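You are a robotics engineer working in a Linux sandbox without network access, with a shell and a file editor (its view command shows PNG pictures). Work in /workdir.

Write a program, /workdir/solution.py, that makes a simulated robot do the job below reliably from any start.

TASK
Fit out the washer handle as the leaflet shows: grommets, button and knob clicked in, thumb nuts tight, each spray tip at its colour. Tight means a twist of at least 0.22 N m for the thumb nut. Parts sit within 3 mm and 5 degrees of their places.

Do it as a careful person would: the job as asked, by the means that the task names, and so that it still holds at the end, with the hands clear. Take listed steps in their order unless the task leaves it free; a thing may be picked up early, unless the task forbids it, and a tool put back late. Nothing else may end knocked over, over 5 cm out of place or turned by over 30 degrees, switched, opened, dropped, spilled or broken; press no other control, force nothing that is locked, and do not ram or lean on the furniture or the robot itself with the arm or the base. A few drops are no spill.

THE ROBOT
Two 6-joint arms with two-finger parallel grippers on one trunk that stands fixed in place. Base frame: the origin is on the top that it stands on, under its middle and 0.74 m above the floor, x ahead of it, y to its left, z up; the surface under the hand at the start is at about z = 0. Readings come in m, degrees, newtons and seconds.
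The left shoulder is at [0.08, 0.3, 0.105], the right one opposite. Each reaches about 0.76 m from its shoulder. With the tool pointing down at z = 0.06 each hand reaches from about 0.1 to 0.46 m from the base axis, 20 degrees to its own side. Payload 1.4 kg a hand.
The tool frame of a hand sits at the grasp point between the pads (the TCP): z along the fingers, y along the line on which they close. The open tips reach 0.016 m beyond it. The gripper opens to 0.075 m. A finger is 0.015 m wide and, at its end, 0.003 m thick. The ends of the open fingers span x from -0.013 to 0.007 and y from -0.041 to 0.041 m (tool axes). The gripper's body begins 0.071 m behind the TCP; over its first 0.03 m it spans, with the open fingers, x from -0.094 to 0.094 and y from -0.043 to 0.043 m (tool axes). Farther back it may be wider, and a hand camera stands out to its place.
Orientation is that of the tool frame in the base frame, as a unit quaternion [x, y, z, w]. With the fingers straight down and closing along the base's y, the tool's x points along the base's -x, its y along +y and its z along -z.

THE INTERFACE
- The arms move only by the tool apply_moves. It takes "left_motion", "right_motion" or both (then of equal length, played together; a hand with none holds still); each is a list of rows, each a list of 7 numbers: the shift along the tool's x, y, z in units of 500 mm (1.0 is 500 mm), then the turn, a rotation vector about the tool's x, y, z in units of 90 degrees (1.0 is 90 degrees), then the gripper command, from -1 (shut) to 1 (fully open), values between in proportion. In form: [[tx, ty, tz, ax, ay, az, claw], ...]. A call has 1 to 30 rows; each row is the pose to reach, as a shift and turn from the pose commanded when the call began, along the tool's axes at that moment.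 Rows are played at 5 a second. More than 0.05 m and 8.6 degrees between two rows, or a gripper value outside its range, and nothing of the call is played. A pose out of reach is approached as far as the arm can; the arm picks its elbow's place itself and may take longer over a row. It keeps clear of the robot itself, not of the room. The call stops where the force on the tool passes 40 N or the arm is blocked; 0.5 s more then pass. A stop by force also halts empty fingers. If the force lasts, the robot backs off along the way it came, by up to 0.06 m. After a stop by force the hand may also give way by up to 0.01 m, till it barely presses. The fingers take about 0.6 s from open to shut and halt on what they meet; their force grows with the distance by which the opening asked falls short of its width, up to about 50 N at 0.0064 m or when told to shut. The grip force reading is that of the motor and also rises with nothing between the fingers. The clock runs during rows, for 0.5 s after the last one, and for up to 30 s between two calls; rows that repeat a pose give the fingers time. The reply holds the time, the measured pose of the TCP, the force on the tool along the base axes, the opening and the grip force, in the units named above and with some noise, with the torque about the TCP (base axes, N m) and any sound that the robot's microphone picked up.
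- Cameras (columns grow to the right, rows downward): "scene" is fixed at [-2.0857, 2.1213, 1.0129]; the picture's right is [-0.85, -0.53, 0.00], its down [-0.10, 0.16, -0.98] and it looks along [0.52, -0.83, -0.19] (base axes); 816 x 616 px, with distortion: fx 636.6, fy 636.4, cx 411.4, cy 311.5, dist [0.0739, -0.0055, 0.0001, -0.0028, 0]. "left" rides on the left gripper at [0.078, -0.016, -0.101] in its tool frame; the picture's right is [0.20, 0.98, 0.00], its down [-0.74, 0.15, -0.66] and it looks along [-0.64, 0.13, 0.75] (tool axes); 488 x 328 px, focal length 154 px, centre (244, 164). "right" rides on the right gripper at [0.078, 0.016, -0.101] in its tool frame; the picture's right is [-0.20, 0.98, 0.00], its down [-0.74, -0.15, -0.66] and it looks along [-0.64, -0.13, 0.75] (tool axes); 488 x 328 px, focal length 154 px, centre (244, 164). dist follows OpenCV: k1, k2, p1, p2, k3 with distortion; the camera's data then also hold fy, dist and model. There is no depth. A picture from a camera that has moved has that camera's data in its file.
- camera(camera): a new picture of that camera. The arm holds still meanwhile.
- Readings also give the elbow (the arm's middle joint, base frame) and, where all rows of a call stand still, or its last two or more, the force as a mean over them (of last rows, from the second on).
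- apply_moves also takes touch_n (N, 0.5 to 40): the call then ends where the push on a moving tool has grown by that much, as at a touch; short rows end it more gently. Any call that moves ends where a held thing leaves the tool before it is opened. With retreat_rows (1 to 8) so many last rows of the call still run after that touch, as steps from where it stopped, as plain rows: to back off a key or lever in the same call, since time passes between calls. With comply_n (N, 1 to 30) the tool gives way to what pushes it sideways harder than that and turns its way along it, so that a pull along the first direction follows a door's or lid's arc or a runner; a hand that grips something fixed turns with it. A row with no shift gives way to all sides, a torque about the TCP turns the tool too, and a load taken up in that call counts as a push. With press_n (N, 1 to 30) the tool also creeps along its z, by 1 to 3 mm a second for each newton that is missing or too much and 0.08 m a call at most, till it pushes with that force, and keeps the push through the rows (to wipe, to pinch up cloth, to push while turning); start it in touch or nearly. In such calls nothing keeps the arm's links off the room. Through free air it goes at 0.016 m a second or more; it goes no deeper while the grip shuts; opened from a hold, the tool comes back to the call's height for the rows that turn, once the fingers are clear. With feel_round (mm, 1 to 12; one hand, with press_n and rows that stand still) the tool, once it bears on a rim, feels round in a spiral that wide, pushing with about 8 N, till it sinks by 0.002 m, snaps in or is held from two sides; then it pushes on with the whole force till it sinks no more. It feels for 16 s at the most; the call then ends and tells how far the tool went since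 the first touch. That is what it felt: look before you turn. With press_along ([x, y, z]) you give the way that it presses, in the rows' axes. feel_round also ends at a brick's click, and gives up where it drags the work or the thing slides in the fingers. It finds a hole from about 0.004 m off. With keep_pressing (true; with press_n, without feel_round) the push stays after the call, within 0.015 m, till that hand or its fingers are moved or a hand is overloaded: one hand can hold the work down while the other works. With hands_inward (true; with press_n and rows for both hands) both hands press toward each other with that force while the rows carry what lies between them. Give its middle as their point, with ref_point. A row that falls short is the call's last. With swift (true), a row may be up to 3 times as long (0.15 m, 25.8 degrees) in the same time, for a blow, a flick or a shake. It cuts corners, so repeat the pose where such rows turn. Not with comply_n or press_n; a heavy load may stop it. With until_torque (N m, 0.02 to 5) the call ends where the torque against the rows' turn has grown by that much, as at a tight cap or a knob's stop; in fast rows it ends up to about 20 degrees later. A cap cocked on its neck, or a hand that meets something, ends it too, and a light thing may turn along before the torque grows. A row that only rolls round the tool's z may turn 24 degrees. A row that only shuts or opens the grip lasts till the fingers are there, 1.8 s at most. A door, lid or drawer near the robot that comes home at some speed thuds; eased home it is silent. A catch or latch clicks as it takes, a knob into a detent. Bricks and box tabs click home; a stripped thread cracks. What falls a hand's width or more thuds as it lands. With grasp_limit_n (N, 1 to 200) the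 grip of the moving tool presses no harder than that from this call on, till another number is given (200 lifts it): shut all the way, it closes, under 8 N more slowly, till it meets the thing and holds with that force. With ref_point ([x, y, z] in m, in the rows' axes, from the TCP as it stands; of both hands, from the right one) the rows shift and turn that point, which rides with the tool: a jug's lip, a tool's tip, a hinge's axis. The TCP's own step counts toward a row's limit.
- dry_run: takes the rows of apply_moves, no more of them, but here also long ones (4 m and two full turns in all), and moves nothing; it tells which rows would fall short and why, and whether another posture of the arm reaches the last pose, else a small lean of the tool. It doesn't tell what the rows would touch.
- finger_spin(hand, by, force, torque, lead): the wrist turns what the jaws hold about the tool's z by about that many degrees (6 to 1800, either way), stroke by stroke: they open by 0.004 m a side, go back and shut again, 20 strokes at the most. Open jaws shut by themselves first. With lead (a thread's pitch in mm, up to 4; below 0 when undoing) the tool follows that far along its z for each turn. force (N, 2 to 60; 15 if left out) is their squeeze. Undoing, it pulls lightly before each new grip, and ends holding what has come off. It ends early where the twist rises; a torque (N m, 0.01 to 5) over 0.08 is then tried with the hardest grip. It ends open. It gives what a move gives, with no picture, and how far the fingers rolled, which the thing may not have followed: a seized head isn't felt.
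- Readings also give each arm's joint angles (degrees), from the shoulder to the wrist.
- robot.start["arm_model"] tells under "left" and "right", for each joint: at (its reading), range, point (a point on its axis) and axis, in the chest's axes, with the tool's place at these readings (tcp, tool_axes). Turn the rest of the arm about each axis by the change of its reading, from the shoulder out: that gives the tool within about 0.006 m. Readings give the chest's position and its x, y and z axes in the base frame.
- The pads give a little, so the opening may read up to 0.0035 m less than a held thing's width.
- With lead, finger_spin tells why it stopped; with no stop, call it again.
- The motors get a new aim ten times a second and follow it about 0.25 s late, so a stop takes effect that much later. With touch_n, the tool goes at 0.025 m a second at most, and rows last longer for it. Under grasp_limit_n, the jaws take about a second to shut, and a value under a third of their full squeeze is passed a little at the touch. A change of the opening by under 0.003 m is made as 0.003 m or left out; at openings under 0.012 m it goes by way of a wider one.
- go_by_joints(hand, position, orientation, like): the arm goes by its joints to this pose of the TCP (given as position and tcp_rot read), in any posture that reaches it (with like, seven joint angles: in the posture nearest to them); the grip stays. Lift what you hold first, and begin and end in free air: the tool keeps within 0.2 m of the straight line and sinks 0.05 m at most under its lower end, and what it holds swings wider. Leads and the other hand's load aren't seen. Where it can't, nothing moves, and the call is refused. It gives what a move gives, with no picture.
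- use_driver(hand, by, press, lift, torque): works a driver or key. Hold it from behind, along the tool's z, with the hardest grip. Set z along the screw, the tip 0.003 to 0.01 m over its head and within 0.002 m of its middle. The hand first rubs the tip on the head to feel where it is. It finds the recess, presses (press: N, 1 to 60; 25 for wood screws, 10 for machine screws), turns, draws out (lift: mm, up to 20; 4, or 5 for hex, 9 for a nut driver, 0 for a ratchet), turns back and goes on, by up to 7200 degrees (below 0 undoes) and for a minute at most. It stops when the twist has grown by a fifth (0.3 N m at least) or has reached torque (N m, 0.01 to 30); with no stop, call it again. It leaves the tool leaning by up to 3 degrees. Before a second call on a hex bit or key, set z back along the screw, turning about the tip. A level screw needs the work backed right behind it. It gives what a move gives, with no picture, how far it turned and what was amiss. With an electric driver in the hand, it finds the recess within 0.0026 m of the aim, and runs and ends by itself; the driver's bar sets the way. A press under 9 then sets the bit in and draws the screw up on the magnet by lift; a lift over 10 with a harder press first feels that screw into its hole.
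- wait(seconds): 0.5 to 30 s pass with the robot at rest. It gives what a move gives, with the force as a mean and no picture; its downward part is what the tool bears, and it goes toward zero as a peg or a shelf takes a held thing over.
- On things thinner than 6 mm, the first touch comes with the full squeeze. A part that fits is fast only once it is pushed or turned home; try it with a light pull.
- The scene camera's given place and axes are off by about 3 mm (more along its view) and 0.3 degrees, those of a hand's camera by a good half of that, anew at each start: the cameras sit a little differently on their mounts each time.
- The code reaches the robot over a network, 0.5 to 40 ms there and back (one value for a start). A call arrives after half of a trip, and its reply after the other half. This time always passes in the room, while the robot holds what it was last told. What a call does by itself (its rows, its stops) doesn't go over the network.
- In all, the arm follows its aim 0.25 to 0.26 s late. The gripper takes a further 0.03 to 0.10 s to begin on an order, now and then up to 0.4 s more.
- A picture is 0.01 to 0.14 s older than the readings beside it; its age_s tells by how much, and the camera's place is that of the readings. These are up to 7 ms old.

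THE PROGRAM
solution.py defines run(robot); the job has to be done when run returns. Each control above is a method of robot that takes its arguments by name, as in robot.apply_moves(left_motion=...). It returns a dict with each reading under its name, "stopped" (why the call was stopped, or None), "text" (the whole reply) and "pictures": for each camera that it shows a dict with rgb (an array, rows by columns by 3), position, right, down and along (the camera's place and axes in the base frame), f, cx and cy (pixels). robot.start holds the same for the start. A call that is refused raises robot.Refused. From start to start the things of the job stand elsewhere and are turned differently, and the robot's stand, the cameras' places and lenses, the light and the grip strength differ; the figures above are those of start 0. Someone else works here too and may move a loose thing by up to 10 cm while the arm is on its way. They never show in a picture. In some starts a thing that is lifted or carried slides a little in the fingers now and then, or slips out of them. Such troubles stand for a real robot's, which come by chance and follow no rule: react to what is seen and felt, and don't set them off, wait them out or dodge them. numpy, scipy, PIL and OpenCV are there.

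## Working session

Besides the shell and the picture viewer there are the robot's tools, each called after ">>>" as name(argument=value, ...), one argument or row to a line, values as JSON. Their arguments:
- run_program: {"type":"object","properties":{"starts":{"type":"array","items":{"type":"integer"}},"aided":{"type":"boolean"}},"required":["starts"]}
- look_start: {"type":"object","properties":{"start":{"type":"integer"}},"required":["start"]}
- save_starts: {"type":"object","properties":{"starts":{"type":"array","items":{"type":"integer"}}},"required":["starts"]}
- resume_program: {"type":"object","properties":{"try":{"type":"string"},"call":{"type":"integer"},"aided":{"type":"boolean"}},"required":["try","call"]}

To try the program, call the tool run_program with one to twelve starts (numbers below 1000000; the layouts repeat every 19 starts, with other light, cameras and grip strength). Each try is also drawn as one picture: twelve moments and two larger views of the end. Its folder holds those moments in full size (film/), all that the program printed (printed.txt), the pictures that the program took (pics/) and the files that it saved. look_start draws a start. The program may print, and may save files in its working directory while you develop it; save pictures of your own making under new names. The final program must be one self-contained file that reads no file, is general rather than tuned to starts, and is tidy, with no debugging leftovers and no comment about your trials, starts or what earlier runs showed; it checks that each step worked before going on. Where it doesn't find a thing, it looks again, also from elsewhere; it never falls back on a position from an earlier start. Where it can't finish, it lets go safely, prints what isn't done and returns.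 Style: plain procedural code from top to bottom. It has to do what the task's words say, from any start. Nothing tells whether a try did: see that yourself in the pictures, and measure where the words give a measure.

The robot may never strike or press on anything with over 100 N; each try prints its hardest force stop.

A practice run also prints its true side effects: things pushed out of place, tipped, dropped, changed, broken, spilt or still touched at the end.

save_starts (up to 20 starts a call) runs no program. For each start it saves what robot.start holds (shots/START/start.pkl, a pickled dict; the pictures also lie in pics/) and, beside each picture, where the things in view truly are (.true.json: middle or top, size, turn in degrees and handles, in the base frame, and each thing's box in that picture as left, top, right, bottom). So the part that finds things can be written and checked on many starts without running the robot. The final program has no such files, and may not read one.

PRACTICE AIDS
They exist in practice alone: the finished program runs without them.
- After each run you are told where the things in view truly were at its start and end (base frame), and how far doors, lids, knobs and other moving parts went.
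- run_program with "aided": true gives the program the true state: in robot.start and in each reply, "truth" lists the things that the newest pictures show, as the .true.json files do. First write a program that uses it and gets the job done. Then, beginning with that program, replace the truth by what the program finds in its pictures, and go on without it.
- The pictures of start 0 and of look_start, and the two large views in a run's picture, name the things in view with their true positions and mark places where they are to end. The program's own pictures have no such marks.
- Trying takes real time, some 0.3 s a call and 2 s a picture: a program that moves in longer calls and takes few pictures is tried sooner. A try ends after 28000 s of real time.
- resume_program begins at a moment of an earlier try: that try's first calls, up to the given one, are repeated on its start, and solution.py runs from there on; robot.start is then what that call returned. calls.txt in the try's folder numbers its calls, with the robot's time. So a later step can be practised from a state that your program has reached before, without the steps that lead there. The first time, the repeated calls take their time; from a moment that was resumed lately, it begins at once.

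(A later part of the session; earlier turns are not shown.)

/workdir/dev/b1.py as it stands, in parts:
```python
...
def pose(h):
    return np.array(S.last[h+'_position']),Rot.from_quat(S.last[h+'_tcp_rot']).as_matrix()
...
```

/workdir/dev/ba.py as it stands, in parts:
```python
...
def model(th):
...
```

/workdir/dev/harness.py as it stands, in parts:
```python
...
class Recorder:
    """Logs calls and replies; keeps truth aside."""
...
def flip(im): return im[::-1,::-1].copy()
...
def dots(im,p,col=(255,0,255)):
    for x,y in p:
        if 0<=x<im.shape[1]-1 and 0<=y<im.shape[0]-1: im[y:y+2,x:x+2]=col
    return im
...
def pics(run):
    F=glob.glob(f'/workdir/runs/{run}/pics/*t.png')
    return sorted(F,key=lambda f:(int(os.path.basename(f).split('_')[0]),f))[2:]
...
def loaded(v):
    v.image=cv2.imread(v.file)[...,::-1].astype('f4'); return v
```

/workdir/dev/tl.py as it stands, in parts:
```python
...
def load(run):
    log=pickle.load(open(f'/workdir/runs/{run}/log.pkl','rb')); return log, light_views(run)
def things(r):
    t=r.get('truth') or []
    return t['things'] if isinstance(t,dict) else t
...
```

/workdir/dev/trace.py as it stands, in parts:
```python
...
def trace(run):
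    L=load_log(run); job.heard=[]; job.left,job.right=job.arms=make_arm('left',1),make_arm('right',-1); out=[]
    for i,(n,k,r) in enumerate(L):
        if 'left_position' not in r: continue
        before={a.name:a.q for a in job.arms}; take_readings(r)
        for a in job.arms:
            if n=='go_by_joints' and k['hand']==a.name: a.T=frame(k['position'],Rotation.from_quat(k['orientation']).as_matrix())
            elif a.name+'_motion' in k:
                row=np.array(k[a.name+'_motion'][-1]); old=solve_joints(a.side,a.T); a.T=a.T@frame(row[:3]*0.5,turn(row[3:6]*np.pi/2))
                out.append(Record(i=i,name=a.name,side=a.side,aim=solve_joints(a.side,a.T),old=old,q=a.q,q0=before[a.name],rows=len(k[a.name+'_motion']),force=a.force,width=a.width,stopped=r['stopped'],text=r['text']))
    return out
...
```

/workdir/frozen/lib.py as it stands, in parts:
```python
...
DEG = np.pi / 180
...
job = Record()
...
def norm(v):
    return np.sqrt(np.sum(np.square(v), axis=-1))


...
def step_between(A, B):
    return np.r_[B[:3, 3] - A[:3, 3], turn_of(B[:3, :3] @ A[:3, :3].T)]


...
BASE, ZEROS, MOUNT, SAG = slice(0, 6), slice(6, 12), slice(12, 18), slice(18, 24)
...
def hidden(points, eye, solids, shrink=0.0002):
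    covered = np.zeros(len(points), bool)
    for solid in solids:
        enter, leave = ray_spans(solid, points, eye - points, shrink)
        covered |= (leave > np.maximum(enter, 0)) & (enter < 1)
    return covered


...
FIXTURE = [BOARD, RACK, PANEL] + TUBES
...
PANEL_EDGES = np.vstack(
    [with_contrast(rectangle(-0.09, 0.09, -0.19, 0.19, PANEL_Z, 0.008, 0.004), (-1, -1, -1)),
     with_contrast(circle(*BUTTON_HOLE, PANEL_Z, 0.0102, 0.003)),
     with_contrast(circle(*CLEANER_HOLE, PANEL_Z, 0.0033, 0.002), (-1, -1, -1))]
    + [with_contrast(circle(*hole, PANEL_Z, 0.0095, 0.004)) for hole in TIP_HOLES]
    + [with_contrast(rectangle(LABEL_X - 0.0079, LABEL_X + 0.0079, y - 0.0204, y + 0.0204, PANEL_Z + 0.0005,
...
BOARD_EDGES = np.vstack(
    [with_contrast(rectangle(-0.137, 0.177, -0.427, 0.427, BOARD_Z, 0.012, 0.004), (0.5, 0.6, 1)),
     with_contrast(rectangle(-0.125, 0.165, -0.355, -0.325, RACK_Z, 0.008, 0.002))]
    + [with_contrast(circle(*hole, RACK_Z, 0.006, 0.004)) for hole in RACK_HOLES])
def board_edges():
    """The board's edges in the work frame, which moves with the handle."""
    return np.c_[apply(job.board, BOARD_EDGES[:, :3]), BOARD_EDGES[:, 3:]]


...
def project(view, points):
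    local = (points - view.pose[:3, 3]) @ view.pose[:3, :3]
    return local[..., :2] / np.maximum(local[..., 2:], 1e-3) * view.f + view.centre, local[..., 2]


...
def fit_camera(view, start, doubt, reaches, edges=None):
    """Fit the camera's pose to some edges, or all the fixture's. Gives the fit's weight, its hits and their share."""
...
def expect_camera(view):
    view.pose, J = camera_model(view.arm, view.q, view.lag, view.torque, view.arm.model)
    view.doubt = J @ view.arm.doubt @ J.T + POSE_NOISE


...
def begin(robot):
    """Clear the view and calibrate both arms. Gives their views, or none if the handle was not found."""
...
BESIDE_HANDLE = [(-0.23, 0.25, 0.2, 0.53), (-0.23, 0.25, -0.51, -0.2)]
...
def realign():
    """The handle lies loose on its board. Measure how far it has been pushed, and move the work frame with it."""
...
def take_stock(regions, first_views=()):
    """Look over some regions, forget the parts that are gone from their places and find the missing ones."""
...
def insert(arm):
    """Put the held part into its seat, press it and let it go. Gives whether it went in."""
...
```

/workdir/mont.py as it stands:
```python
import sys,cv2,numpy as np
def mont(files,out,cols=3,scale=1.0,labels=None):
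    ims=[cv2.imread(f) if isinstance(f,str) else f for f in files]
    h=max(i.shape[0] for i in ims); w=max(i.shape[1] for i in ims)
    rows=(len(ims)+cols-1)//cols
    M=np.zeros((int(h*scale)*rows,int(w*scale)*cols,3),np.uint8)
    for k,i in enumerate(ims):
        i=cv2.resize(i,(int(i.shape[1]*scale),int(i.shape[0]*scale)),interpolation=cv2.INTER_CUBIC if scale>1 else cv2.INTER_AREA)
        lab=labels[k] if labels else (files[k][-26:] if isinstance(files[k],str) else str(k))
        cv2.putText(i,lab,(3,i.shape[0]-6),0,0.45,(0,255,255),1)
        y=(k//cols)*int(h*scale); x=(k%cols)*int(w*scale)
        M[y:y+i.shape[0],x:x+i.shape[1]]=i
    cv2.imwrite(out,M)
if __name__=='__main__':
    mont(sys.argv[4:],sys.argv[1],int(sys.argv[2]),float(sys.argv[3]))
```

>>> run_program(
  starts=[19],
  aided=true,
)

```text
start 19: the program ran to its end; ended at 428 s after 204 calls; force stops 0; side effects: none; picture: runs/021_start19/film.png
truly, at the start (base frame, m): washer handle middle [0.289, 0.24, 0.037], turned -90.0 degrees; spray tip middle [0.26, -0.1, 0.033], turned -90.0 degrees; spray tip middle [0.36, -0.1, 0.033], turned -90.0 degrees; spray tip middle [0.341, -0.137, 0.029], turned 57.0 degrees; spray tip middle [0.21, -0.1, 0.033], turned -90.0 degrees; hose hook middle [0.07, 0.601, 0.016], turned -71.0 degrees; gun holder middle [0.246, 0.671, 0.039], turned -31.0 degrees; tip cleaner middle [0.287, -0.061, 0.033], turned 85.0 degrees; grommet middle [0.225, -0.02, 0.02], turned -90.0 degrees; grommet middle [0.285, -0.02, 0.02], turned -90.0 degrees; grommet middle [0.345, -0.02, 0.02], turned -90.0 degrees; grommet middle [0.428, -0.066, 0.02], turned 51.0 degrees; thumb nut middle [0.177, 0.551, 0.021], turned 11.0 degrees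; thumb nut middle [0.266, 0.553, 0.021], turned -134.0 degrees; stop button middle [0.361, 0.576, 0.024], turned 117.0 degrees; soap knob middle [0.406, 0.652, 0.021], turned 64.0 degrees
truly, at the end (base frame, m): washer handle middle [0.289, 0.24, 0.037], turned -90.0 degrees; spray tip middle [0.261, -0.101, 0.033], turned -89.0 degrees; spray tip middle [0.36, -0.1, 0.033], turned -90.0 degrees; spray tip middle [0.341, -0.137, 0.029], turned 57.0 degrees; spray tip middle [0.21, -0.1, 0.033], turned -90.0 degrees; hose hook middle [0.07, 0.601, 0.016], turned -71.0 degrees; gun holder middle [0.246, 0.671, 0.039], turned -31.0 degrees; tip cleaner middle [0.287, -0.061, 0.033], turned 85.0 degrees; grommet middle [0.325, 0.34, 0.047], turned -13.0 degrees; grommet middle [0.28, 0.582, 0.02], turned 136.0 degrees; grommet middle [0.408, -0.039, 0.02], turned -95.0 degrees; grommet middle [0.428, -0.066, 0.02], turned 51.0 degrees; thumb nut middle [0.177, 0.551, 0.021], turned 11.0 degrees; thumb nut middle [0.266, 0.553, 0.021], turned -134.0 degrees; stop button middle [0.361, 0.576, 0.024], turned 117.0 degrees; soap knob middle [0.406, 0.652, 0.021], turned 64.0 degrees
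#71 v26 UNFIT 24 0.52 UNFIT 23 0.37 UNFIT 7 0.11 UNFIT 23 0.47 UNFIT 20 0.91 UNFIT 21 0.66 UNFIT 60 0.32 stock 26 missing ['stop button']
#79 v29 realign 3 [1.6 0.4] 0.11 [4.1 0.1] 0.08
#85 v32 realign 3 [-1.3 0.3] -0.06 [-1.6 0.6] 0.06
#91 v35 realign 3 [-1.6 2.1] -0.64 [0.3 -0.7] -0.15
#91 v35 board [-2.1 -0.2] -0.07319094583951984
#98 v38 pick grommet left 1.0 lean0 0.03 [-0.1 -0.5 0.0] UNFIT 24 0.55 examine grommet 0.00 [76.4 -258.5 18.9] t0
#111 v43 stock 5 missing ['stop button']
#117 v45 pick grommet left 0.9 lean0 0.76 [2.2 -3.4 -0.0] e [0.1 -0.2 1.1] w24.5 grip 0.64 [-0.2 0.3 -0.1] STOP stopped in row 1 (left hand): the held thing left the tool; the commanded pose is now the measured one
#125 v48 realign 3 [0.9 0.1] 0.27 [1.7 -0.2] 0.19
#131 v50 examine grommet 0.00 [20.6 -261.0 18.7] t0
#144 v55 stock 5 missing ['grommet', 'stop button', 'hose hook']
#156 v60 UNFIT 24 1.00 UNFIT 22 0.85 UNFIT 7 0.64 stock 5 missing ['grommet', 'stop button']
#179 v65 pick grommet left 0.8 lean0 0.77 [3.3 -3.3 0.0] e [0.3 0.5 0.8] w23.6 grip 0.68 [-0.1 -0.2 -0.1] hand 0.74 hand 0.81 hand 0.72 [0.1 0.1 2.8] 0 SLIP enter [-1.6 -0.5 -4.4] t1.7 2:0.2
#192 v67 seen1 0.73 [-0.0 0.0 0.9] t1 push 5:0.9 11:-1.3 16:-2.7 snap
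#205 v68 pick yellow spray tip left 1.9 lean16 0.80 [5.8 -1.9 0.3] e [1.6 -4.7 -0.9]

cpu 103 wall 667 MB 223
```

```bash
cd /workdir; cat dev/pv.py dev/show.py; sed -n 114,122p runs/021_start19/calls.txt | cut -c1-400
```

```text
from harness import *
import glob,re
def pics(run):
    F=[f for f in glob.glob(f'/workdir/runs/{run}/pics/*t.png')]
    return sorted(F,key=lambda f:(int(os.path.basename(f).split('_')[0]),f))[2:]
if __name__=='__main__':
    ims=[];L=[]
    for a in sys.argv[1:]:
        run,r=a.split(':'); lo,hi=map(int,r.split('-')); F=pics(run)
        for k in range(lo,hi+1):
            im=cv2.imread(F[k])[::-1,::-1]; im=im[40:220,124:364]; im=(255*(im/255)**0.6).astype('u1')
            ims.append(cv2.resize(im,None,fx=1.6,fy=1.6,interpolation=cv2.INTER_CUBIC)); L.append(f'{run[-1]} v{k}')
    mont(ims,'/tmp/m.png',4,labels=L)
from harness import *; library(globals())
KINDS={k.name:k for k in TIPS+[CLEANER,GROMMET,NUT,BUTTON,KNOB,HOOK,HOLDER]}
def tiles(run,lo,hi,tags=None,n=170):
    ims=[];L=[]
    for v in light_views(run)[lo:hi+1]:
        for tag,name,T in getattr(v,'fits',[]):
            if tags and tag not in tags and name not in tags: continue
            loaded(v); k=KINDS[name]; c=apply(T,k.middle)
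            p,d=project(v,c); r=max(int((k.radius*1.25+0.012)*v.f/d),12); x,y=np.rint(p).astype(int); s=n/(2*r)
            M=np.array([[-s,0,n/2+s*x],[0,-s,n/2+s*y]],float); im=cv2.warpAffine(v.image,M,(n,n),flags=cv2.INTER_CUBIC); im=(255*(np.clip(im[...,::-1],0,255)/255)**0.65).astype('u1').copy()
            e,_=outline(v,k,T,FIXTURE); P=project(v,apply(T,e[::2,:3]))[0]@M[:,:2].T+M[:,2]; dots(im,(P-0.5).round().astype(int)); ims.append(im); L.append(f'{run.split("start")[1]}:{v.k} {tag}'); v.image=None
    return ims,L
if __name__=='__main__':
    ims=[];L=[]
    for a in sys.argv[1:]:
        run,r,*tags=a.split(':'); a,b=tiles(run,*map(int,r.split('-')),tags); ims+=a; L+=b
    mont(ims[:54],'/tmp/m.png',9,labels=L)
114 262.4 s apply_moves
115 262.5 s camera
116 263.1 s apply_moves
117 263.9 s go_by_joints
118 268.4 s apply_moves
119 270.1 s apply_moves
120 270.2 s camera
121 273.3 s apply_moves
122 273.3 s camera
```

View /workdir/runs/021_start19/film.png

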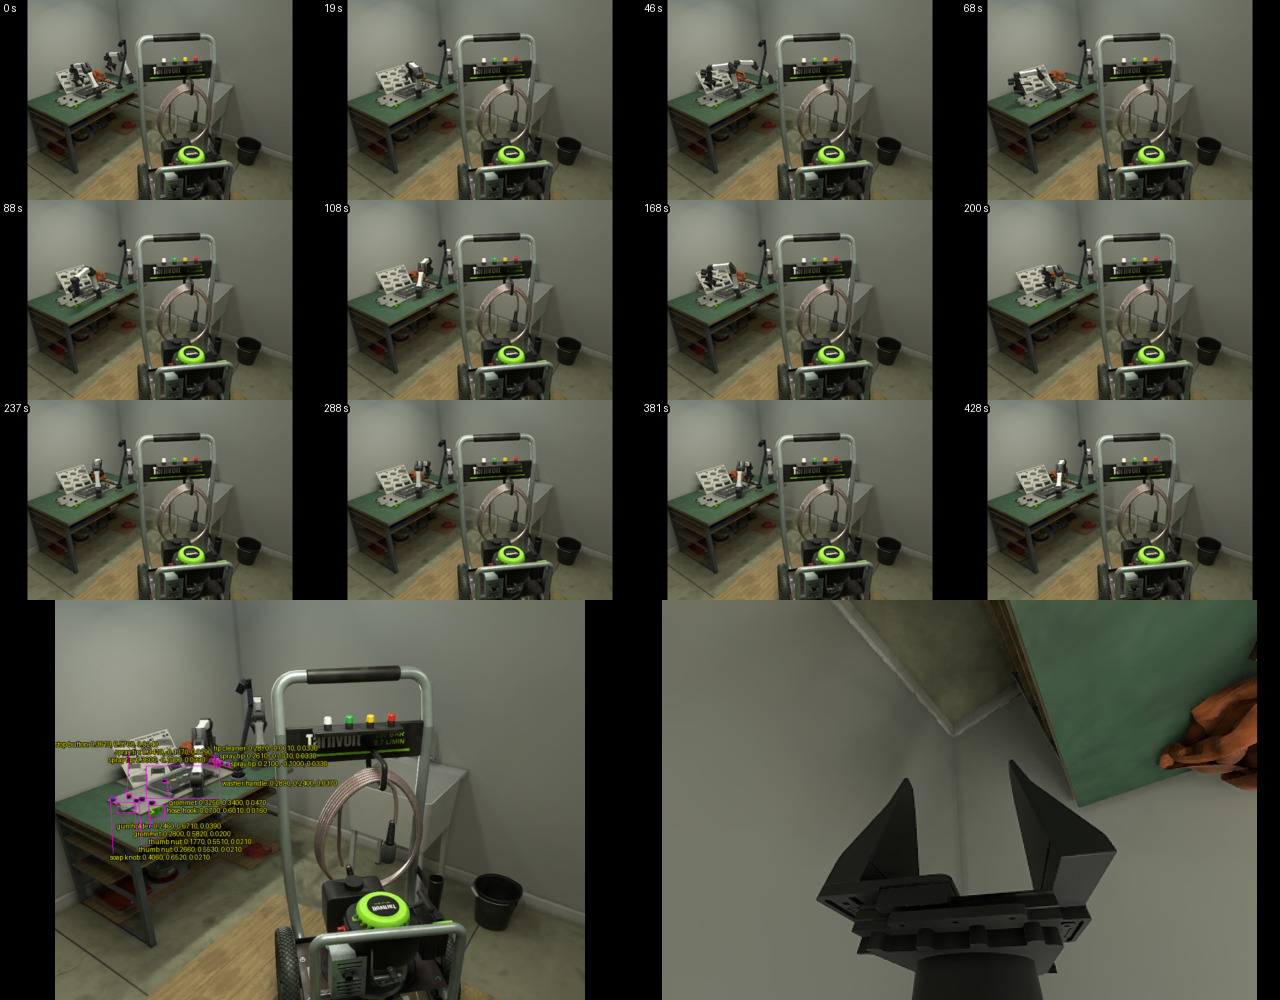

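```bash
cd /workdir/dev; cat harness.py | sed -n 1,120p; cat > ov.py <<'EOF'
exec(open('tl.py').read())
ims=[];L=[]
for a in sys.argv[1:]:
    run,r=a.split(':'); log,V=load(run)
    for k in map(int,r.split(',')):
        v=V[k]; loaded(v); im=(255*(np.clip(v.image[...,::-1],0,255)/255)**0.65).astype('u1'); im=cv2.resize(im,None,fx=1.6,fy=1.6,interpolation=cv2.INTER_CUBIC)
        if hasattr(v,'pose'):
            E=np.vstack([PANEL_EDGES,BOARD_EDGES]); E=E[~hidden(E[:,:3],v.pose[:3,3],FIXTURE)]; p,d=project(v,E[:,:3]); dots(im,((p[d>0.02]+0.5)*1.6-0.5).round().astype(int))
        ims.append(im[::-1,::-1].copy()); L.append(f'{k} {v.name} {getattr(v,"fitted",None)}')
mont(ims,'/tmp/m.png',2,labels=L)
EOF
python ov.py 021_start19:43,44,66,67
```

```text
import pickle, time, os, sys, traceback, numpy as np, cv2
np.set_printoptions(precision=4,suppress=True,linewidth=200)
class Recorder:
    """Logs calls and replies; keeps truth aside."""
    def __init__(s,robot):
        s.r=robot; s.Refused=robot.Refused; s.start=robot.start; s.log=[('start',{},s.pack(robot.start))]; s.truths=[]; s.note(robot.start); s.cpu=time.process_time()
    def note(s,r):
        t=r.get('truth')
        if t: s.truths.append(t['things'] if isinstance(t,dict) else t)
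    def pack(s,r):
        r=dict(r)
        if r.get('pictures'): r['pictures']={k:dict(p,rgb=None) for k,p in r['pictures'].items()}
        r['text']='\n'.join(l for l in r.get('text','').split('\n') if not l.startswith(('left','right','chest','truth','clock')))[:600]
        return r
    def __getattr__(s,name):
        def f(**k):
            try: r=getattr(s.r,name)(**k)
            except s.Refused as e:
                s.log.append((name,k,{'refused':str(e)})); raise
            s.log.append((name,k,s.pack(r))); s.note(r); return r
        return f
    def dump(s): pickle.dump(s.log,open('log.pkl','wb'))
def unpack(r):
    r=dict(r)
    if r.get('pictures'): r['pictures']={k:dict(p,rgb=cv2.imdecode(p['rgb'],1)) for k,p in r['pictures'].items()}
    return r
class Replay:
    class Refused(Exception): pass
    class End(BaseException): pass
    def __init__(s,run,stop=None):
        s.log=pickle.load(open(f'/workdir/runs/{run}/log.pkl','rb')); s.start=unpack(s.log[0][2]); s.i=0; s.stop=stop or len(s.log); s.truths=[]
        Recorder.note(s,s.start)
    def __getattr__(s,name):
        def f(**k):
            s.i+=1
            if s.i>=s.stop: raise s.End()
            n,k0,r=s.log[s.i]
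            if n!=name: print('DIVERGED',s.i,n,name); raise s.End()
            if 'refused' in r: raise s.Refused(r['refused'])
            Recorder.note(s,r); return unpack(r)
        return f
def library(g):
    import glob
    for f in sorted(glob.glob('/workdir/src/p*.py')): exec(compile(open(f).read(),f,'exec'),g)
def slim(view):
    d={k:v for k,v in vars(view).items() if k not in('arm','image') and not k.startswith('_')}
    d['name']=view.arm.name; d['png']=cv2.imencode('.png',view.image.astype('u1'))[1]; d['free']=cv2.imencode('.png',view.free.astype('u1'))[1]; d.pop('maps',None)
    return d
def fat(d):
    from types import SimpleNamespace as R
    v=R(**d); v.image=cv2.imdecode(v.png,1).astype('f4'); v.free=cv2.imdecode(v.free,0)>0; v.arm=R(name=v.name,side=1 if v.name=='left' else -1); return v
def load_views(run): return [fat(d) for d in pickle.load(open(f'/workdir/runs/{run}/views.pkl','rb'))]
def up(im): return np.ascontiguousarray(im[::-1,::-1,::-1]).astype('u1')
sys.path.insert(0,'/workdir')
from mont import mont
def overlay(v,P,k=2,col=(255,0,255),im=None):
    if im is None: im=cv2.resize(np.ascontiguousarray(v.image[...,::-1]).astype('u1'),None,fx=k,fy=k,interpolation=cv2.INTER_CUBIC)
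    Q=(P[:,:3]-v.pose[:3,3])@v.pose[:3,:3]; Q=Q[Q[:,2]>0.01]; p=((Q[:,:2]/Q[:,2:]*v.f+v.centre+0.5)*k-0.5).round().astype(int)
    p=p[(p[:,0]>=0)&(p[:,0]<im.shape[1]-1)&(p[:,1]>=0)&(p[:,1]<im.shape[0]-1)]
    im[p[:,1],p[:,0]]=col
    if k>=2: im[p[:,1]+1,p[:,0]]=col; im[p[:,1],p[:,0]+1]=col
    return im
def flip(im): return im[::-1,::-1].copy()
def crop(v,c,half,n=200,gamma=0.7):
    z=c-v.pose[:3,3]; z=z/np.linalg.norm(z); x=np.cross(z,[0,0,1.]); x/=np.linalg.norm(x); y=np.cross(z,x); a=np.linspace(-half,half,n)
    Q=(c+a[None,:,None]*x+a[:,None,None]*y-v.pose[:3,3])@v.pose[:3,:3]; p=(Q[...,:2]/np.maximum(Q[...,2:],1e-3)*v.f+v.centre).astype('f4')
    im=np.clip(cv2.remap(v.image,p[...,0],p[...,1],cv2.INTER_CUBIC),0,255)
    im=(255*(im[...,::-1]/255)**gamma).astype('u1').copy()
    def pix(P):
        d=P[:,:3]-v.pose[:3,3]; d=d*(np.linalg.norm(c-v.pose[:3,3])/(d@z))[:,None]
        return ((np.c_[d@x,d@y]+half)/(2*half)*(n-1)).round().astype(int)
    return im,pix
def dots(im,p,col=(255,0,255)):
    for x,y in p:
        if 0<=x<im.shape[1]-1 and 0<=y<im.shape[0]-1: im[y:y+2,x:x+2]=col
    return im
RUNS=['012_start0']+['013_start%d'%s for s in (1,4,6,7,8,10,13,14,16,17)]

import glob
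def pics(run):
    F=glob.glob(f'/workdir/runs/{run}/pics/*t.png')
    return sorted(F,key=lambda f:(int(os.path.basename(f).split('_')[0]),f))[2:]
def light_views(run):
    from types import SimpleNamespace as R
    V=[R(**d) for d in pickle.load(open(f'/workdir/runs/{run}/light_views.pkl','rb'))]
    for v,f in zip(V,pics(run)): v.file=f; v.maps=None
    return V
def loaded(v):
    v.image=cv2.imread(v.file)[...,::-1].astype('f4'); return v
```

View /tmp/m.png

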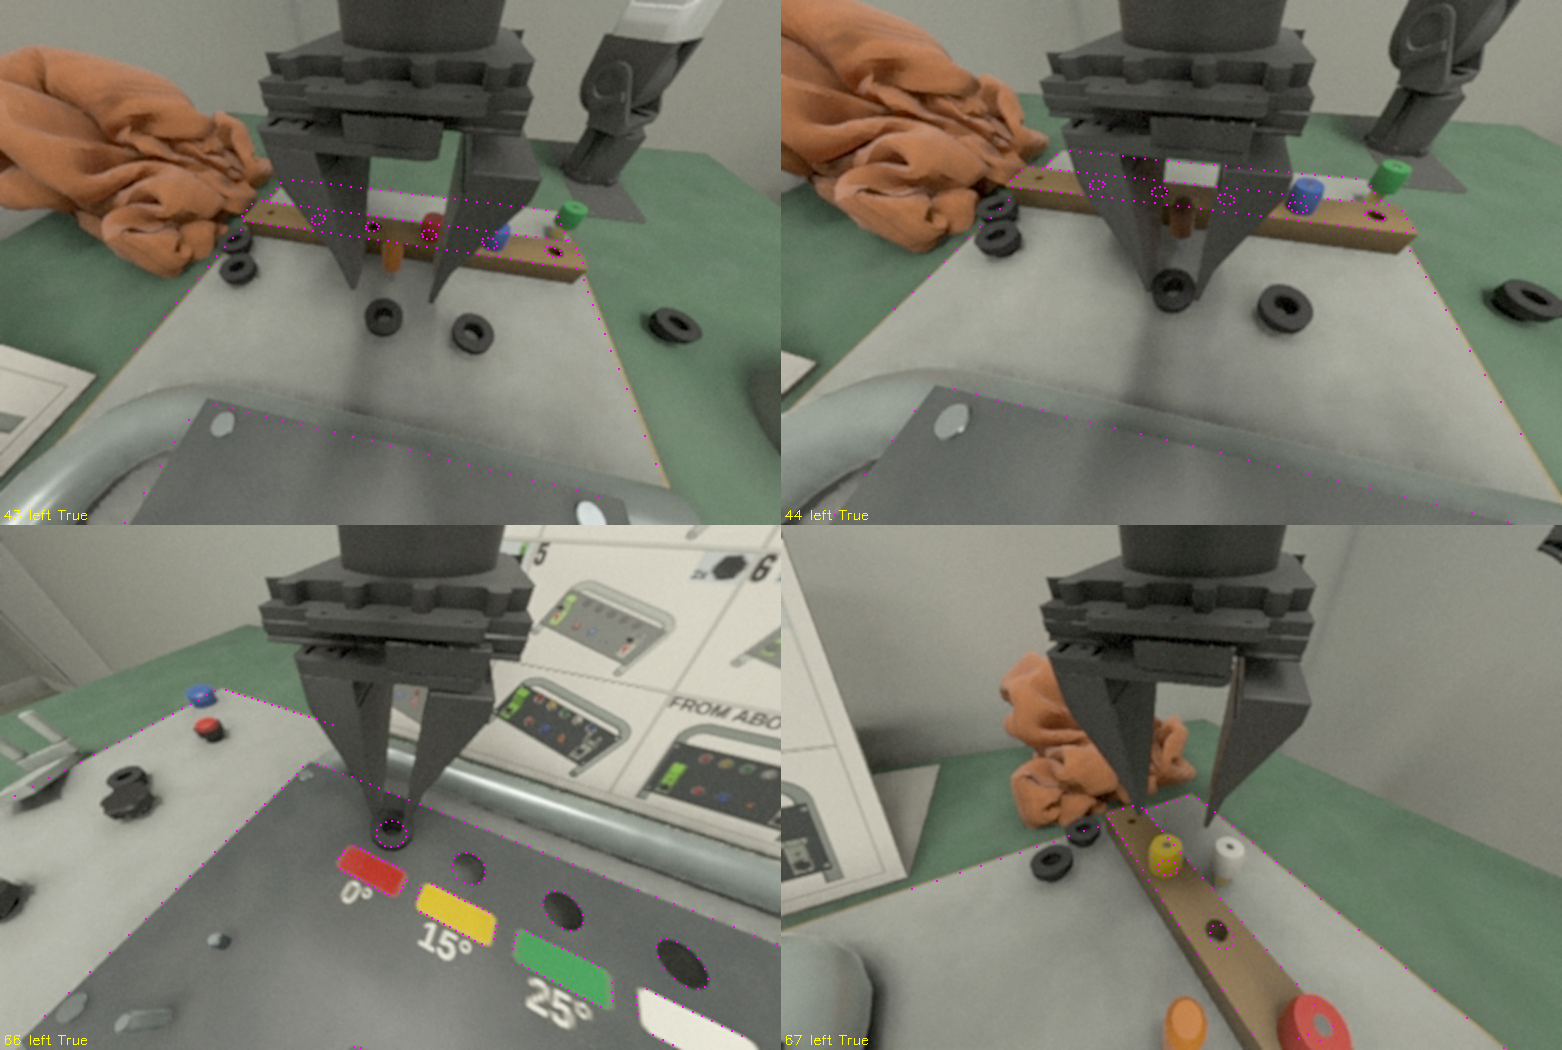

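```bash
cd /workdir/dev; cat >> harness.py <<'EOF'
class Rerun:
    """Replays a recorded try with its pictures, whatever the program asks."""
    class Refused(Exception): pass
    class End(BaseException): pass
    def __init__(s,run,stop=None):
        s.log=pickle.load(open(f'/workdir/runs/{run}/log.pkl','rb')); s.files=pics(run); s.i=0; s.k=0; s.stop=stop or len(s.log); s.truths=[]
        s.start=dict(s.log[0][2]); s.start['pictures']={k:dict(p,rgb=np.zeros((328,488,3),'u1')) for k,p in s.start['pictures'].items()}; Recorder.note(s,s.start)
    def __getattr__(s,name):
        def f(**k):
            s.i+=1
            if s.i>=s.stop: raise s.End()
            n,k0,r=s.log[s.i]
            if n!=name: print('DIVERGED',s.i,n,name); raise s.End()
            if 'refused' in r: raise s.Refused(r['refused'])
            Recorder.note(s,r)
            if n=='camera':
                r=dict(r,pictures={c:dict(p,rgb=cv2.imread(s.files[s.k])[...,::-1].copy()) for c,p in r['pictures'].items()}); s.k+=1
            return r
        return f
EOF
cat > /tmp/r1.py <<'EOF'
import sys; sys.path.insert(0,'/workdir/dev')
from harness import *
exec(open('/workdir/frozen/lib.py').read())
def note(*a,**k): pass
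R=Rerun('021_start19'); views=begin(R); take_stock(BESIDE_HANDLE,views)
_d=drifts_in; S=[]
def drifts_in(views):
    S.append(views)
    for v in views:
        expect_camera(v); e=v.pose; out=[v.arm.name,e[:3,3].round(2),np.sqrt(np.diag(v.doubt))[:3]*1e3]
        for edges in (PANEL_EDGES,board_edges(),None):
            v.pose=e; w,h,s=fit_camera(v,e,v.doubt*2,(4,3,2,1.5),edges); out+=[h,round(s,2),(step_between(e,v.pose)*[1e3,1e3,1e3,57,57,57]).round(1)]
        print(*out); v.pose=e
    d=_d(views); print('->',[(x[:2,3]*1e3,x[1,0]/DEG) for x in d]); return d
for a in job.arms: print(a.name,len(a.sightings),a.model[:6],a.model[ZEROS]/DEG)
realign(); realign()
ims=[]
for v in S[0]+S[1]:
    im=(255*(np.clip(v.image[...,::-1],0,255)/255)**0.65).astype('u1').copy(); E=np.vstack([PANEL_EDGES,BOARD_EDGES]); E=E[~hidden(E[:,:3],v.pose[:3,3],FIXTURE)]; p,d=project(v,E[:,:3]); p=p[d>0.02].round().astype(int); p=p[(p>=0).all(1)&(p<[488,328]).all(1)]; im[p[:,1],p[:,0]]=(255,0,255); ims.append(flip(im))
mont(ims,'/tmp/m.png',3)
EOF
time python /tmp/r1.py
```

```text
left 11 [-0.2455 -0.242  -0.002  -0.005  -0.0067 -0.0004] [ 0.0012 -0.4948 -0.1042  4.2955 -0.0307 -1.4842]
right 8 [-0.2617 -0.2377 -0.0081 -0.0042 -0.0149  0.0118] [-0.0012 -0.5132 -0.6357  1.468  -1.4969  1.5092]
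left [-0.1   0.07  0.22] [0.8882 0.7148 0.7671] 222 0.85 [ 1.7  0.4 -1.3  0.  -0.   0.1] 48 0.84 [ 0.5 -0.  -0.2  0.   0.1  0.1] 241 0.76 [ 1.7  0.1 -0.2  0.   0.2  0.2]
left [-0.18 -0.08  0.25] [0.7153 0.7603 0.7084] 181 0.63 [ 0.2  0.3 -0.6  0.1  0.1  0.1] 126 0.89 [-0.5 -0.3  0.   0.   0.1  0.1] 294 0.69 [-0.   0.1  0.2  0.   0.2  0.1]
left [-0.1  -0.03  0.21] [0.8024 0.6761 0.708 ] 223 0.82 [ 1.6  0.1 -0.9  0.  -0.1  0.1] 44 0.94 [ 0.2  0.1  0.2  0.1 -0.1 -0.1] 239 0.75 [ 1.4 -0.  -0.2  0.1 -0.   0.1]
-> [(array([1.5562, 0.4245]), np.float64(0.10903871883662171)), (array([4.0764, 0.0885]), np.float64(0.07925008644773683))]
left [-0.12  0.2   0.25] [0.9055 0.8284 0.8055] 155 0.79 [ 1.  -0.4 -0.8 -0.1  0.1 -0. ] 72 0.97 [ 0.1 -0.1 -0.3 -0.1  0.1  0.2] 217 0.81 [ 0.3 -1.1  0.  -0.   0.1  0.1]
left [-0.07  0.06  0.18] [0.7822 0.7376 0.7469] 27 0.16 [-0.1  0.1 -0.5  0.2  0.2  0. ] 68 0.67 [-0.7 -0.  -0.1  0.2  0.4 -0.1] 202 0.74 [-2.   0.8 -0.5  0.   0.5  0.1]
left [-0.1  -0.1   0.23] [0.7903 0.7372 0.7584] 243 0.82 [-0.2 -0.3  0.1  0.2  0.2 -0.1] 93 0.84 [-0.7  0.2 -0.   0.1  0.  -0.2] 337 0.83 [-0.8  0.   0.   0.2  0.  -0.2]
-> [(array([-1.2628,  0.3042]), np.float64(-0.056882806698867576)), (array([-1.5958,  0.5886]), np.float64(0.06134529802091003))]
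real	0m56.204s
user	0m55.875s
sys	0m0.394s
```

View /tmp/m.png

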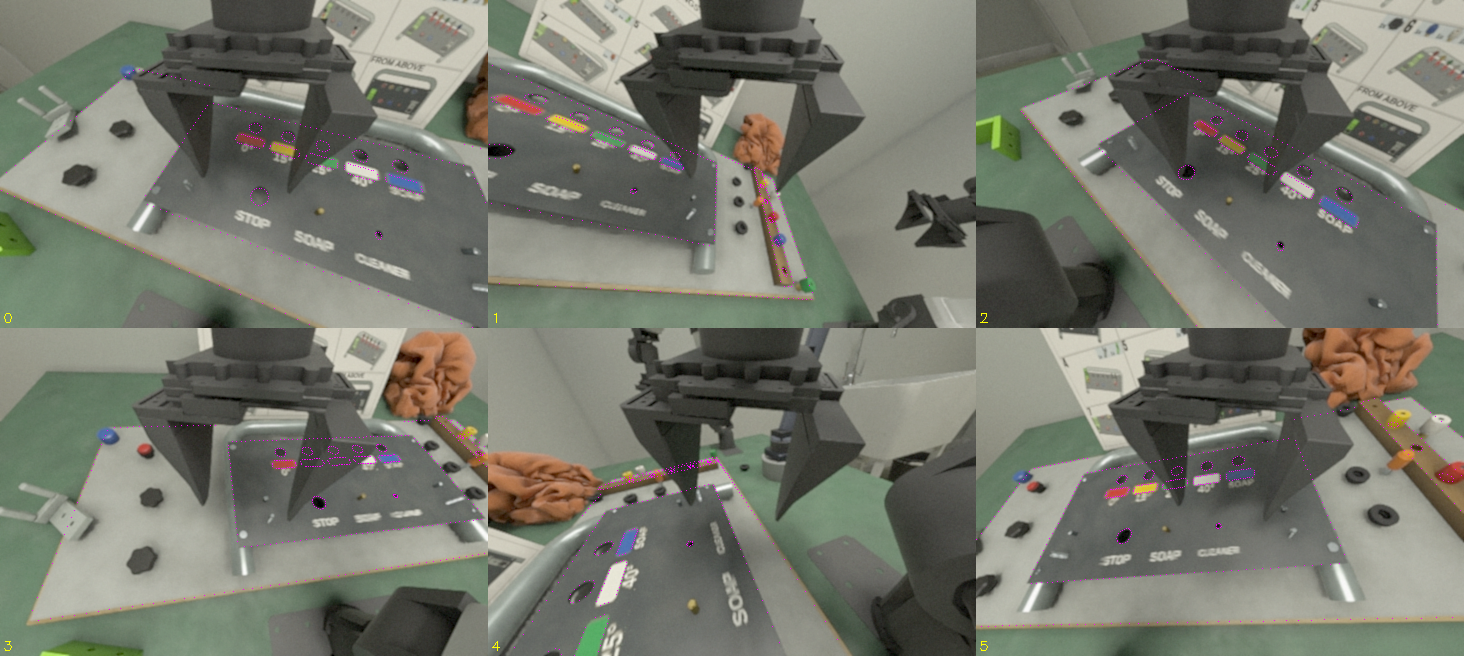

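```bash
cd /workdir/dev; cat > /tmp/r2.py <<'EOF'
exec(open('tl.py').read())
log,V=load('021_start19')
last=None
for i,(n,k,r) in enumerate(log):
    if 108<=i<=135 or i>195:
        g=[tuple(np.round(t['centre'],3).tolist())+(t['tilt'],) for t in things(r) if t['name']=='grommet']
        print(i,n,r.get('left_position'),r.get('left_gripper_width'),r.get('left_grip_force'),(r.get('text') or '')[:150].replace('\n','|') if n=='apply_moves' and i<120 else '', g if g!=last and g else ''); last=g or last
EOF
python /tmp/r2.py | cut -c1-330
```

```text
Traceback (most recent call last):
  File "/tmp/r2.py", line 1, in <module>
    exec(open('tl.py').read())
    ~~~~^^^^^^^^^^^^^^^^^^^^^^
  File "<string>", line 1, in <module>
ModuleNotFoundError: No module named 'harness'
```

```bash
cd /workdir/dev; cp /tmp/r2.py r2.py; python r2.py | cut -c1-330
```

```text
108 apply_moves [0.3045, 0.0766, 0.1393] 0.0409 0.1  [(0.076, -0.062, 0.008, 0), (0.225, -0.02, 0.02, 0), (0.285, -0.02, 0.02, 0), (0.408, -0.039, 0.02, 0), (0.428, -0.066, 0.02, 0)]
109 apply_moves [0.3344, 0.0834, 0.1393] 0.0409 0.1  
110 camera None None None  
111 apply_moves [0.2684, -0.039, 0.0775] 0.0409 0.0  
112 camera None None None  
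113 apply_moves [0.2763, -0.0399, 0.0382] 0.0409 0.1  
114 apply_moves [0.2756, -0.0404, 0.0392] 0.0245 2.5  
115 camera None None None  
116 apply_moves [0.2746, -0.0392, 0.0421] 0.0239 1.9 stopped in row 1 (left hand): the held thing left the tool; the commanded pose is now the measured one [(0.076, -0.062, 0.008, 0), (0.225, -0.02, 0.02, 0), (0.284, -0.019, 0.022, 0), (0.408, -0.039, 0.02, 0), (0.428, -0.066, 0.02, 0)]
117 go_by_joints [0.2745, -0.0396, 0.0417] 0.0239 2.0  
118 apply_moves [0.2556, 0.4768, 0.1344] 0.0239 2.0  [(0.076, -0.062, 0.008, 0), (0.225, -0.02, 0.02, 0), (0.258, 0.461, 0.113, 10), (0.408, -0.039, 0.02, 0), (0.428, -0.066, 0.02, 0)]
119 apply_moves [0.1518, 0.5129, 0.1369] 0.0239 2.0  [(0.076, -0.062, 0.008, 0), (0.225, -0.02, 0.02, 0), (0.164, 0.49, 0.115, 13), (0.408, -0.039, 0.02, 0), (0.428, -0.066, 0.02, 0)]
120 camera None None None  
121 apply_moves [0.2445, 0.3055, 0.119] 0.0239 1.5  [(0.076, -0.062, 0.008, 0), (0.225, -0.02, 0.02, 0), (0.242, 0.301, 0.098, 14), (0.408, -0.039, 0.02, 0), (0.428, -0.066, 0.02, 0)]
122 camera None None None  
123 apply_moves [0.1763, 0.1858, 0.1294] 0.0239 1.7  [(0.076, -0.062, 0.008, 0), (0.225, -0.02, 0.02, 0), (0.181, 0.206, 0.113, 13), (0.408, -0.039, 0.02, 0), (0.428, -0.066, 0.02, 0)]
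124 camera None None None  
125 apply_moves [0.2417, -0.0433, 0.1134] 0.0239 2.2  [(0.076, -0.062, 0.008, 0), (0.225, -0.02, 0.02, 0), (0.256, -0.029, 0.085, 20), (0.408, -0.039, 0.02, 0), (0.428, -0.066, 0.02, 0)]
126 apply_moves [0.2276, -0.1059, 0.0862] 0.0239 2.5  [(0.076, -0.062, 0.008, 0), (0.225, -0.02, 0.02, 0), (0.244, -0.095, 0.055, 26), (0.408, -0.039, 0.02, 0), (0.428, -0.066, 0.02, 0)]
127 camera None None None  
128 apply_moves [0.2845, -0.088, 0.1165] 0.0239 2.2  [(0.076, -0.062, 0.008, 0), (0.225, -0.02, 0.02, 0), (0.3, -0.074, 0.088, 31), (0.408, -0.039, 0.02, 0), (0.428, -0.066, 0.02, 0)]
129 apply_moves [0.3039, -0.1042, 0.0862] 0.0239 2.4  [(0.076, -0.062, 0.008, 0), (0.225, -0.02, 0.02, 0), (0.32, -0.091, 0.057, 36), (0.408, -0.039, 0.02, 0), (0.428, -0.066, 0.02, 0)]
130 camera None None None  
131 apply_moves [0.1752, -0.1184, 0.1689] 0.0239 2.1  [(0.076, -0.062, 0.008, 0), (0.225, -0.02, 0.02, 0), (0.196, -0.106, 0.135, 39), (0.408, -0.039, 0.02, 0), (0.428, -0.066, 0.02, 0)]
132 camera None None None  
133 apply_moves [0.325, -0.0794, 0.1942] 0.0239 1.7  [(0.076, -0.062, 0.008, 0), (0.225, -0.02, 0.02, 0), (0.336, -0.068, 0.166, 26), (0.408, -0.039, 0.02, 0), (0.428, -0.066, 0.02, 0)]
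134 apply_moves [0.3829, -0.0857, 0.2138] 0.0239 1.5  [(0.076, -0.062, 0.008, 0), (0.225, -0.02, 0.02, 0), (0.391, -0.079, 0.184, 27), (0.408, -0.039, 0.02, 0), (0.428, -0.066, 0.02, 0)]
135 camera None None None  
196 apply_moves [0.351, -0.1119, 0.0576] 0.0347 0.0  [(0.325, 0.34, 0.047, 0), (0.28, 0.582, 0.02, 0), (0.408, -0.039, 0.02, 0), (0.428, -0.066, 0.02, 0)]
197 apply_moves [0.3512, -0.1115, 0.0583] 0.0347 0.1  
198 apply_moves [0.3519, -0.1126, 0.0578] 0.0347 0.0  
199 apply_moves [0.3522, -0.1121, 0.0584] 0.0347 0.1  
200 apply_moves [0.352, -0.1121, 0.0577] 0.0347 0.1  
201 apply_moves [0.3524, -0.1121, 0.0576] 0.0347 0.0  
202 apply_moves [0.3553, -0.1207, 0.0595] 0.0347 0.0  
203 apply_moves [0.3569, -0.1224, 0.0601] 0.0319 0.1  
204 apply_moves [0.3577, -0.122, 0.099] 0.0319 0.2  
```

```bash
cd /workdir/dev; cat > r2.py <<'EOF'
exec(open('tl.py').read())
import glob
for run in sorted(glob.glob('../runs/019*'))+['../runs/021_start19']:
    run=os.path.basename(run); log,V=load(run); out=[]
    for v in V:
        for tag,name,T in getattr(v,'fits',[]):
            if tag=='grip' and name=='grommet':
                s=v.name; R=[log[v.call+k][2] for k in (-1,1,2,3)]
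                pos=np.array(R[0][s+'_position']); 
                def g(r):
                    c=[t for t in things(r) if t['name']=='grommet']
                    if s+'_position' not in r or not c: return '?'
                    t=min(c,key=lambda t:norm(np.array(t['centre'])-r[s+'_position'])); return '%d/t%d'%(norm(np.array(t['centre'])-r[s+'_position'])*1e3,t['tilt'])
                out.append(s[0]+' '+' '.join('%.1f,%.1fN'%(r[s+'_gripper_width']*1e3,r[s+'_grip_force']) for r in R[:2] if s+'_grip_force' in r)+' '+g(R[0])+'>'+g(R[2])+(' LEFT' if any('left the' in str(r.get('stopped')) for r in R) else ''))
    print(run,' | '.join(out))
    print('   empty forces',np.percentile([r['left_grip_force'] for n,k,r in log if 'left_grip_force' in r and r['left_gripper_width']>0.034 and r['left_grip_force']<5],[50,90,99]), 'left-msgs',[(i,r['left_gripper_width'],r['right_gripper_width']) for i,(n,k,r) in enumerate(log) if 'left the' in str(r.get('stopped'))])
EOF
python r2.py
```

```text
019_start11 l 24.9,1.5N 24.9,1.6N 21/t2>13/t2 | l 23.2,2.8N 23.2,3.1N 19/t1>12/t1 | r 24.6,0.2N 24.9,0.4N 18/t1>23/t1 | r 24.9,0.0N 24.9,0.6N 17/t0>20/t2 | r 24.9,0.5N 24.9,0.5N 16/t0>18/t1
   empty forces [0.1 0.1 0.2] left-msgs []
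019_start13 l 25.2,1.1N 25.2,1.0N 22/t0>17/t1 | l 23.2,2.2N 23.2,2.4N 22/t0>17/t1 | l 24.8,1.9N 24.8,1.3N 22/t0>19/t2 | l 24.4,0.1N 24.8,0.7N 23/t0>23/t0 | l 24.8,0.6N 24.8,0.0N 28/t0>128/t0 | l 24.8,0.6N 24.8,0.2N 29/t1>21/t2
   empty forces [0.1 0.1 0.2] left-msgs []
019_start17 l 25.0,0.1N 25.0,0.1N 19/t1>13/t2 | r 25.0,1.1N 24.8,1.1N 19/t0>22/t1 | r 25.1,0.4N 25.1,0.8N 19/t0>19/t0 | r 25.2,1.0N 25.2,0.7N 18/t1>18/t7 | r 25.0,0.5N 24.8,1.0N 18/t0>106/t0
   empty forces [0.1 0.1 0.2] left-msgs []
019_start2 l 25.2,0.4N 25.2,0.1N 25/t0>370/t0 | l 23.3,2.6N 23.3,2.1N 23/t5>16/t4 | r 25.2,0.6N 25.2,0.9N 23/t0>25/t2 | l 25.2,0.0N 25.2,0.1N 22/t0>58/t0 | l 25.2,0.0N 25.2,0.1N 23/t0>67/t0 | l 23.3,2.6N 23.3,2.1N 23/t0>23/t0 | r 25.2,0.3N 25.2,0.7N 17/t0>26/t1 | r 25.2,0.8N 25.2,0.9N 20/t0>24/t1 | r 24.4,1.3N 24.4,0.6N 20/t0>24/t1
   empty forces [0.  0.1 0.2] left-msgs [(538, 0.0152, 0.0248)]
019_start4 l 25.2,0.7N 25.2,0.8N 18/t0>13/t1 | l 24.7,2.1N 24.7,0.8N 20/t0>20/t0 | l 25.2,0.2N 25.2,0.1N 21/t0>16/t0 | r 24.7,1.6N 24.7,1.2N 18/t1>23/t2 | l 25.0,0.4N 25.0,0.3N 22/t1>22/t1
   empty forces [0.1 0.1 0.2] left-msgs []
019_start6 l 25.2,0.8N 25.2,1.0N 20/t0>10/t2 | l 25.2,0.9N 25.2,0.8N 21/t0>14/t2 | r 25.2,0.1N 25.2,0.1N 18/t0>63/t0 | r 24.7,0.4N 24.7,0.5N 18/t0>23/t1 | l 24.7,1.4N 24.7,1.0N 27/t0>28/t0 | r 23.4,3.0N 23.1,2.9N 16/t0>19/t5 | r 24.4,0.1N 24.4,1.2N 17/t0>20/t0
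   empty forces [0.1 0.1 0.2] left-msgs []
021_start19 l 24.5,2.5N 23.9,1.9N 29/t0>30/t0 LEFT | l 23.6,0.4N 23.6,1.0N 28/t0>?
   empty forces [0.1 0.1 0.2] left-msgs [(116, 0.0239, 0.0744)]
```

```bash
cd /workdir/dev; cat > r2.py <<'EOF'
exec(open('tl.py').read())
log,V=load('021_start19')
for i in range(192,205):
    n,k,r=log[i]
    if n=='apply_moves':
        row=np.array(k['left_motion'][-1]); print(i,len(k['left_motion']),(row[:3]*500).round(1),(row[3:6]*90).round(2),r['left_position'],r['left_joint angles'],r['left_ft_force'],[(np.round(t['centre'],3).tolist(),t['tilt']) for t in things(r) if t['name']=='spray tip' and t['centre'][0]>0.33])
    else: print(i,n)
EOF
python r2.py
```

```text
192 16 [ 114.8 -447.6   19.6] [ 14.82 -12.76  57.54] [0.3505, -0.1172, 0.0974] [55.0, 46.4, 0.0, 46.0, 65.7, 92.6, 11.5] [-6.7, 7.4, -3.0] [([0.36, -0.1, 0.033], 0), ([0.341, -0.137, 0.029], 0)]
193 camera
194 6 [17.5  9.8 42.9] [0.05 1.85 0.04] [0.3528, -0.1103, 0.0564] [54.3, 46.6, 0.0, 54.6, 59.1, 92.5, 11.5] [3.7, -6.7, 7.2] [([0.36, -0.1, 0.033], 0), ([0.341, -0.137, 0.029], 0)]
195 2 [ -5.6  -1.4 -23.1] [ 0.4  -1.72  0.09] [0.3518, -0.1107, 0.0579] [54.4, 46.0, 0.0, 55.5, 58.5, 92.5, 11.5] [4.5, -6.3, 1.3] [([0.36, -0.1, 0.033], 0), ([0.341, -0.137, 0.029], 0)]
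196 2 [-1.6 -5.2 11. ] [ 1.31 -0.57  0.08] [0.351, -0.1119, 0.0576] [54.6, 45.7, 0.0, 56.0, 57.9, 92.4, 11.5] [4.6, -5.4, 3.1] [([0.36, -0.1, 0.033], 0), ([0.341, -0.137, 0.029], 0)]
197 2 [  1.8   2.5 -11.3] [-1.02  0.02  0.14] [0.3512, -0.1115, 0.0583] [54.6, 45.3, 0.0, 56.7, 57.4, 92.5, 11.5] [5.4, -8.2, 1.7] [([0.36, -0.1, 0.033], 0), ([0.341, -0.137, 0.029], 0)]
198 2 [-1.8 -3.7 10.9] [ 1.14 -0.53 -0.03] [0.3519, -0.1126, 0.0578] [54.5, 45.0, 0.0, 57.4, 56.4, 92.3, 11.5] [4.7, -6.8, 5.4] [([0.36, -0.1, 0.033], 0), ([0.341, -0.137, 0.029], 0)]
199 2 [  0.5   3.6 -10.8] [-0.89 -0.27 -0.06] [0.3522, -0.1121, 0.0584] [54.5, 44.7, 0.0, 57.9, 56.1, 92.5, 11.5] [6.5, -8.1, 1.3] [([0.36, -0.1, 0.033], 0), ([0.341, -0.137, 0.029], 0)]
200 2 [-0.6 -3.3 10.8] [ 0.97 -0.21 -0.01] [0.352, -0.1121, 0.0577] [54.4, 44.7, 0.0, 58.0, 55.9, 92.3, 11.4] [4.1, -4.4, 2.6] [([0.36, -0.1, 0.033], 0), ([0.341, -0.137, 0.029], 0)]
201 2 [-3.  -1.   1.2] [ 0.44 -0.74  0.04] [0.3524, -0.1121, 0.0576] [54.4, 44.7, 0.0, 58.1, 55.8, 92.3, 11.4] [3.1, -3.8, 2.8] [([0.36, -0.1, 0.033], 0), ([0.341, -0.137, 0.029], 0)]
202 2 [-2.5 -1.2  0.6] [ 0.43 -0.6  -0.04] [0.3553, -0.1207, 0.0595] [54.4, 44.6, 0.0, 58.1, 53.7, 91.5, 11.4] [-1.1, 0.4, 0.0] [([0.36, -0.1, 0.033], 0), ([0.341, -0.137, 0.029], 0)]
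203 2 [0. 0. 0.] [0. 0. 0.] [0.3569, -0.1224, 0.0601] [54.4, 44.6, 0.0, 58.1, 53.2, 91.3, 11.4] [1.3, -3.4, 0.9] [([0.36, -0.1, 0.033], 0), ([0.341, -0.137, 0.029], 0)]
204 4 [-10.4   0.6 -29.4] [-0.89  1.62 -0.01] [0.3577, -0.122, 0.099] [54.3, 46.2, 0.0, 46.5, 63.3, 91.4, 11.4] [-6.0, 8.4, -2.9] [([0.36, -0.1, 0.033], 0), ([0.341, -0.137, 0.029], 0)]
```

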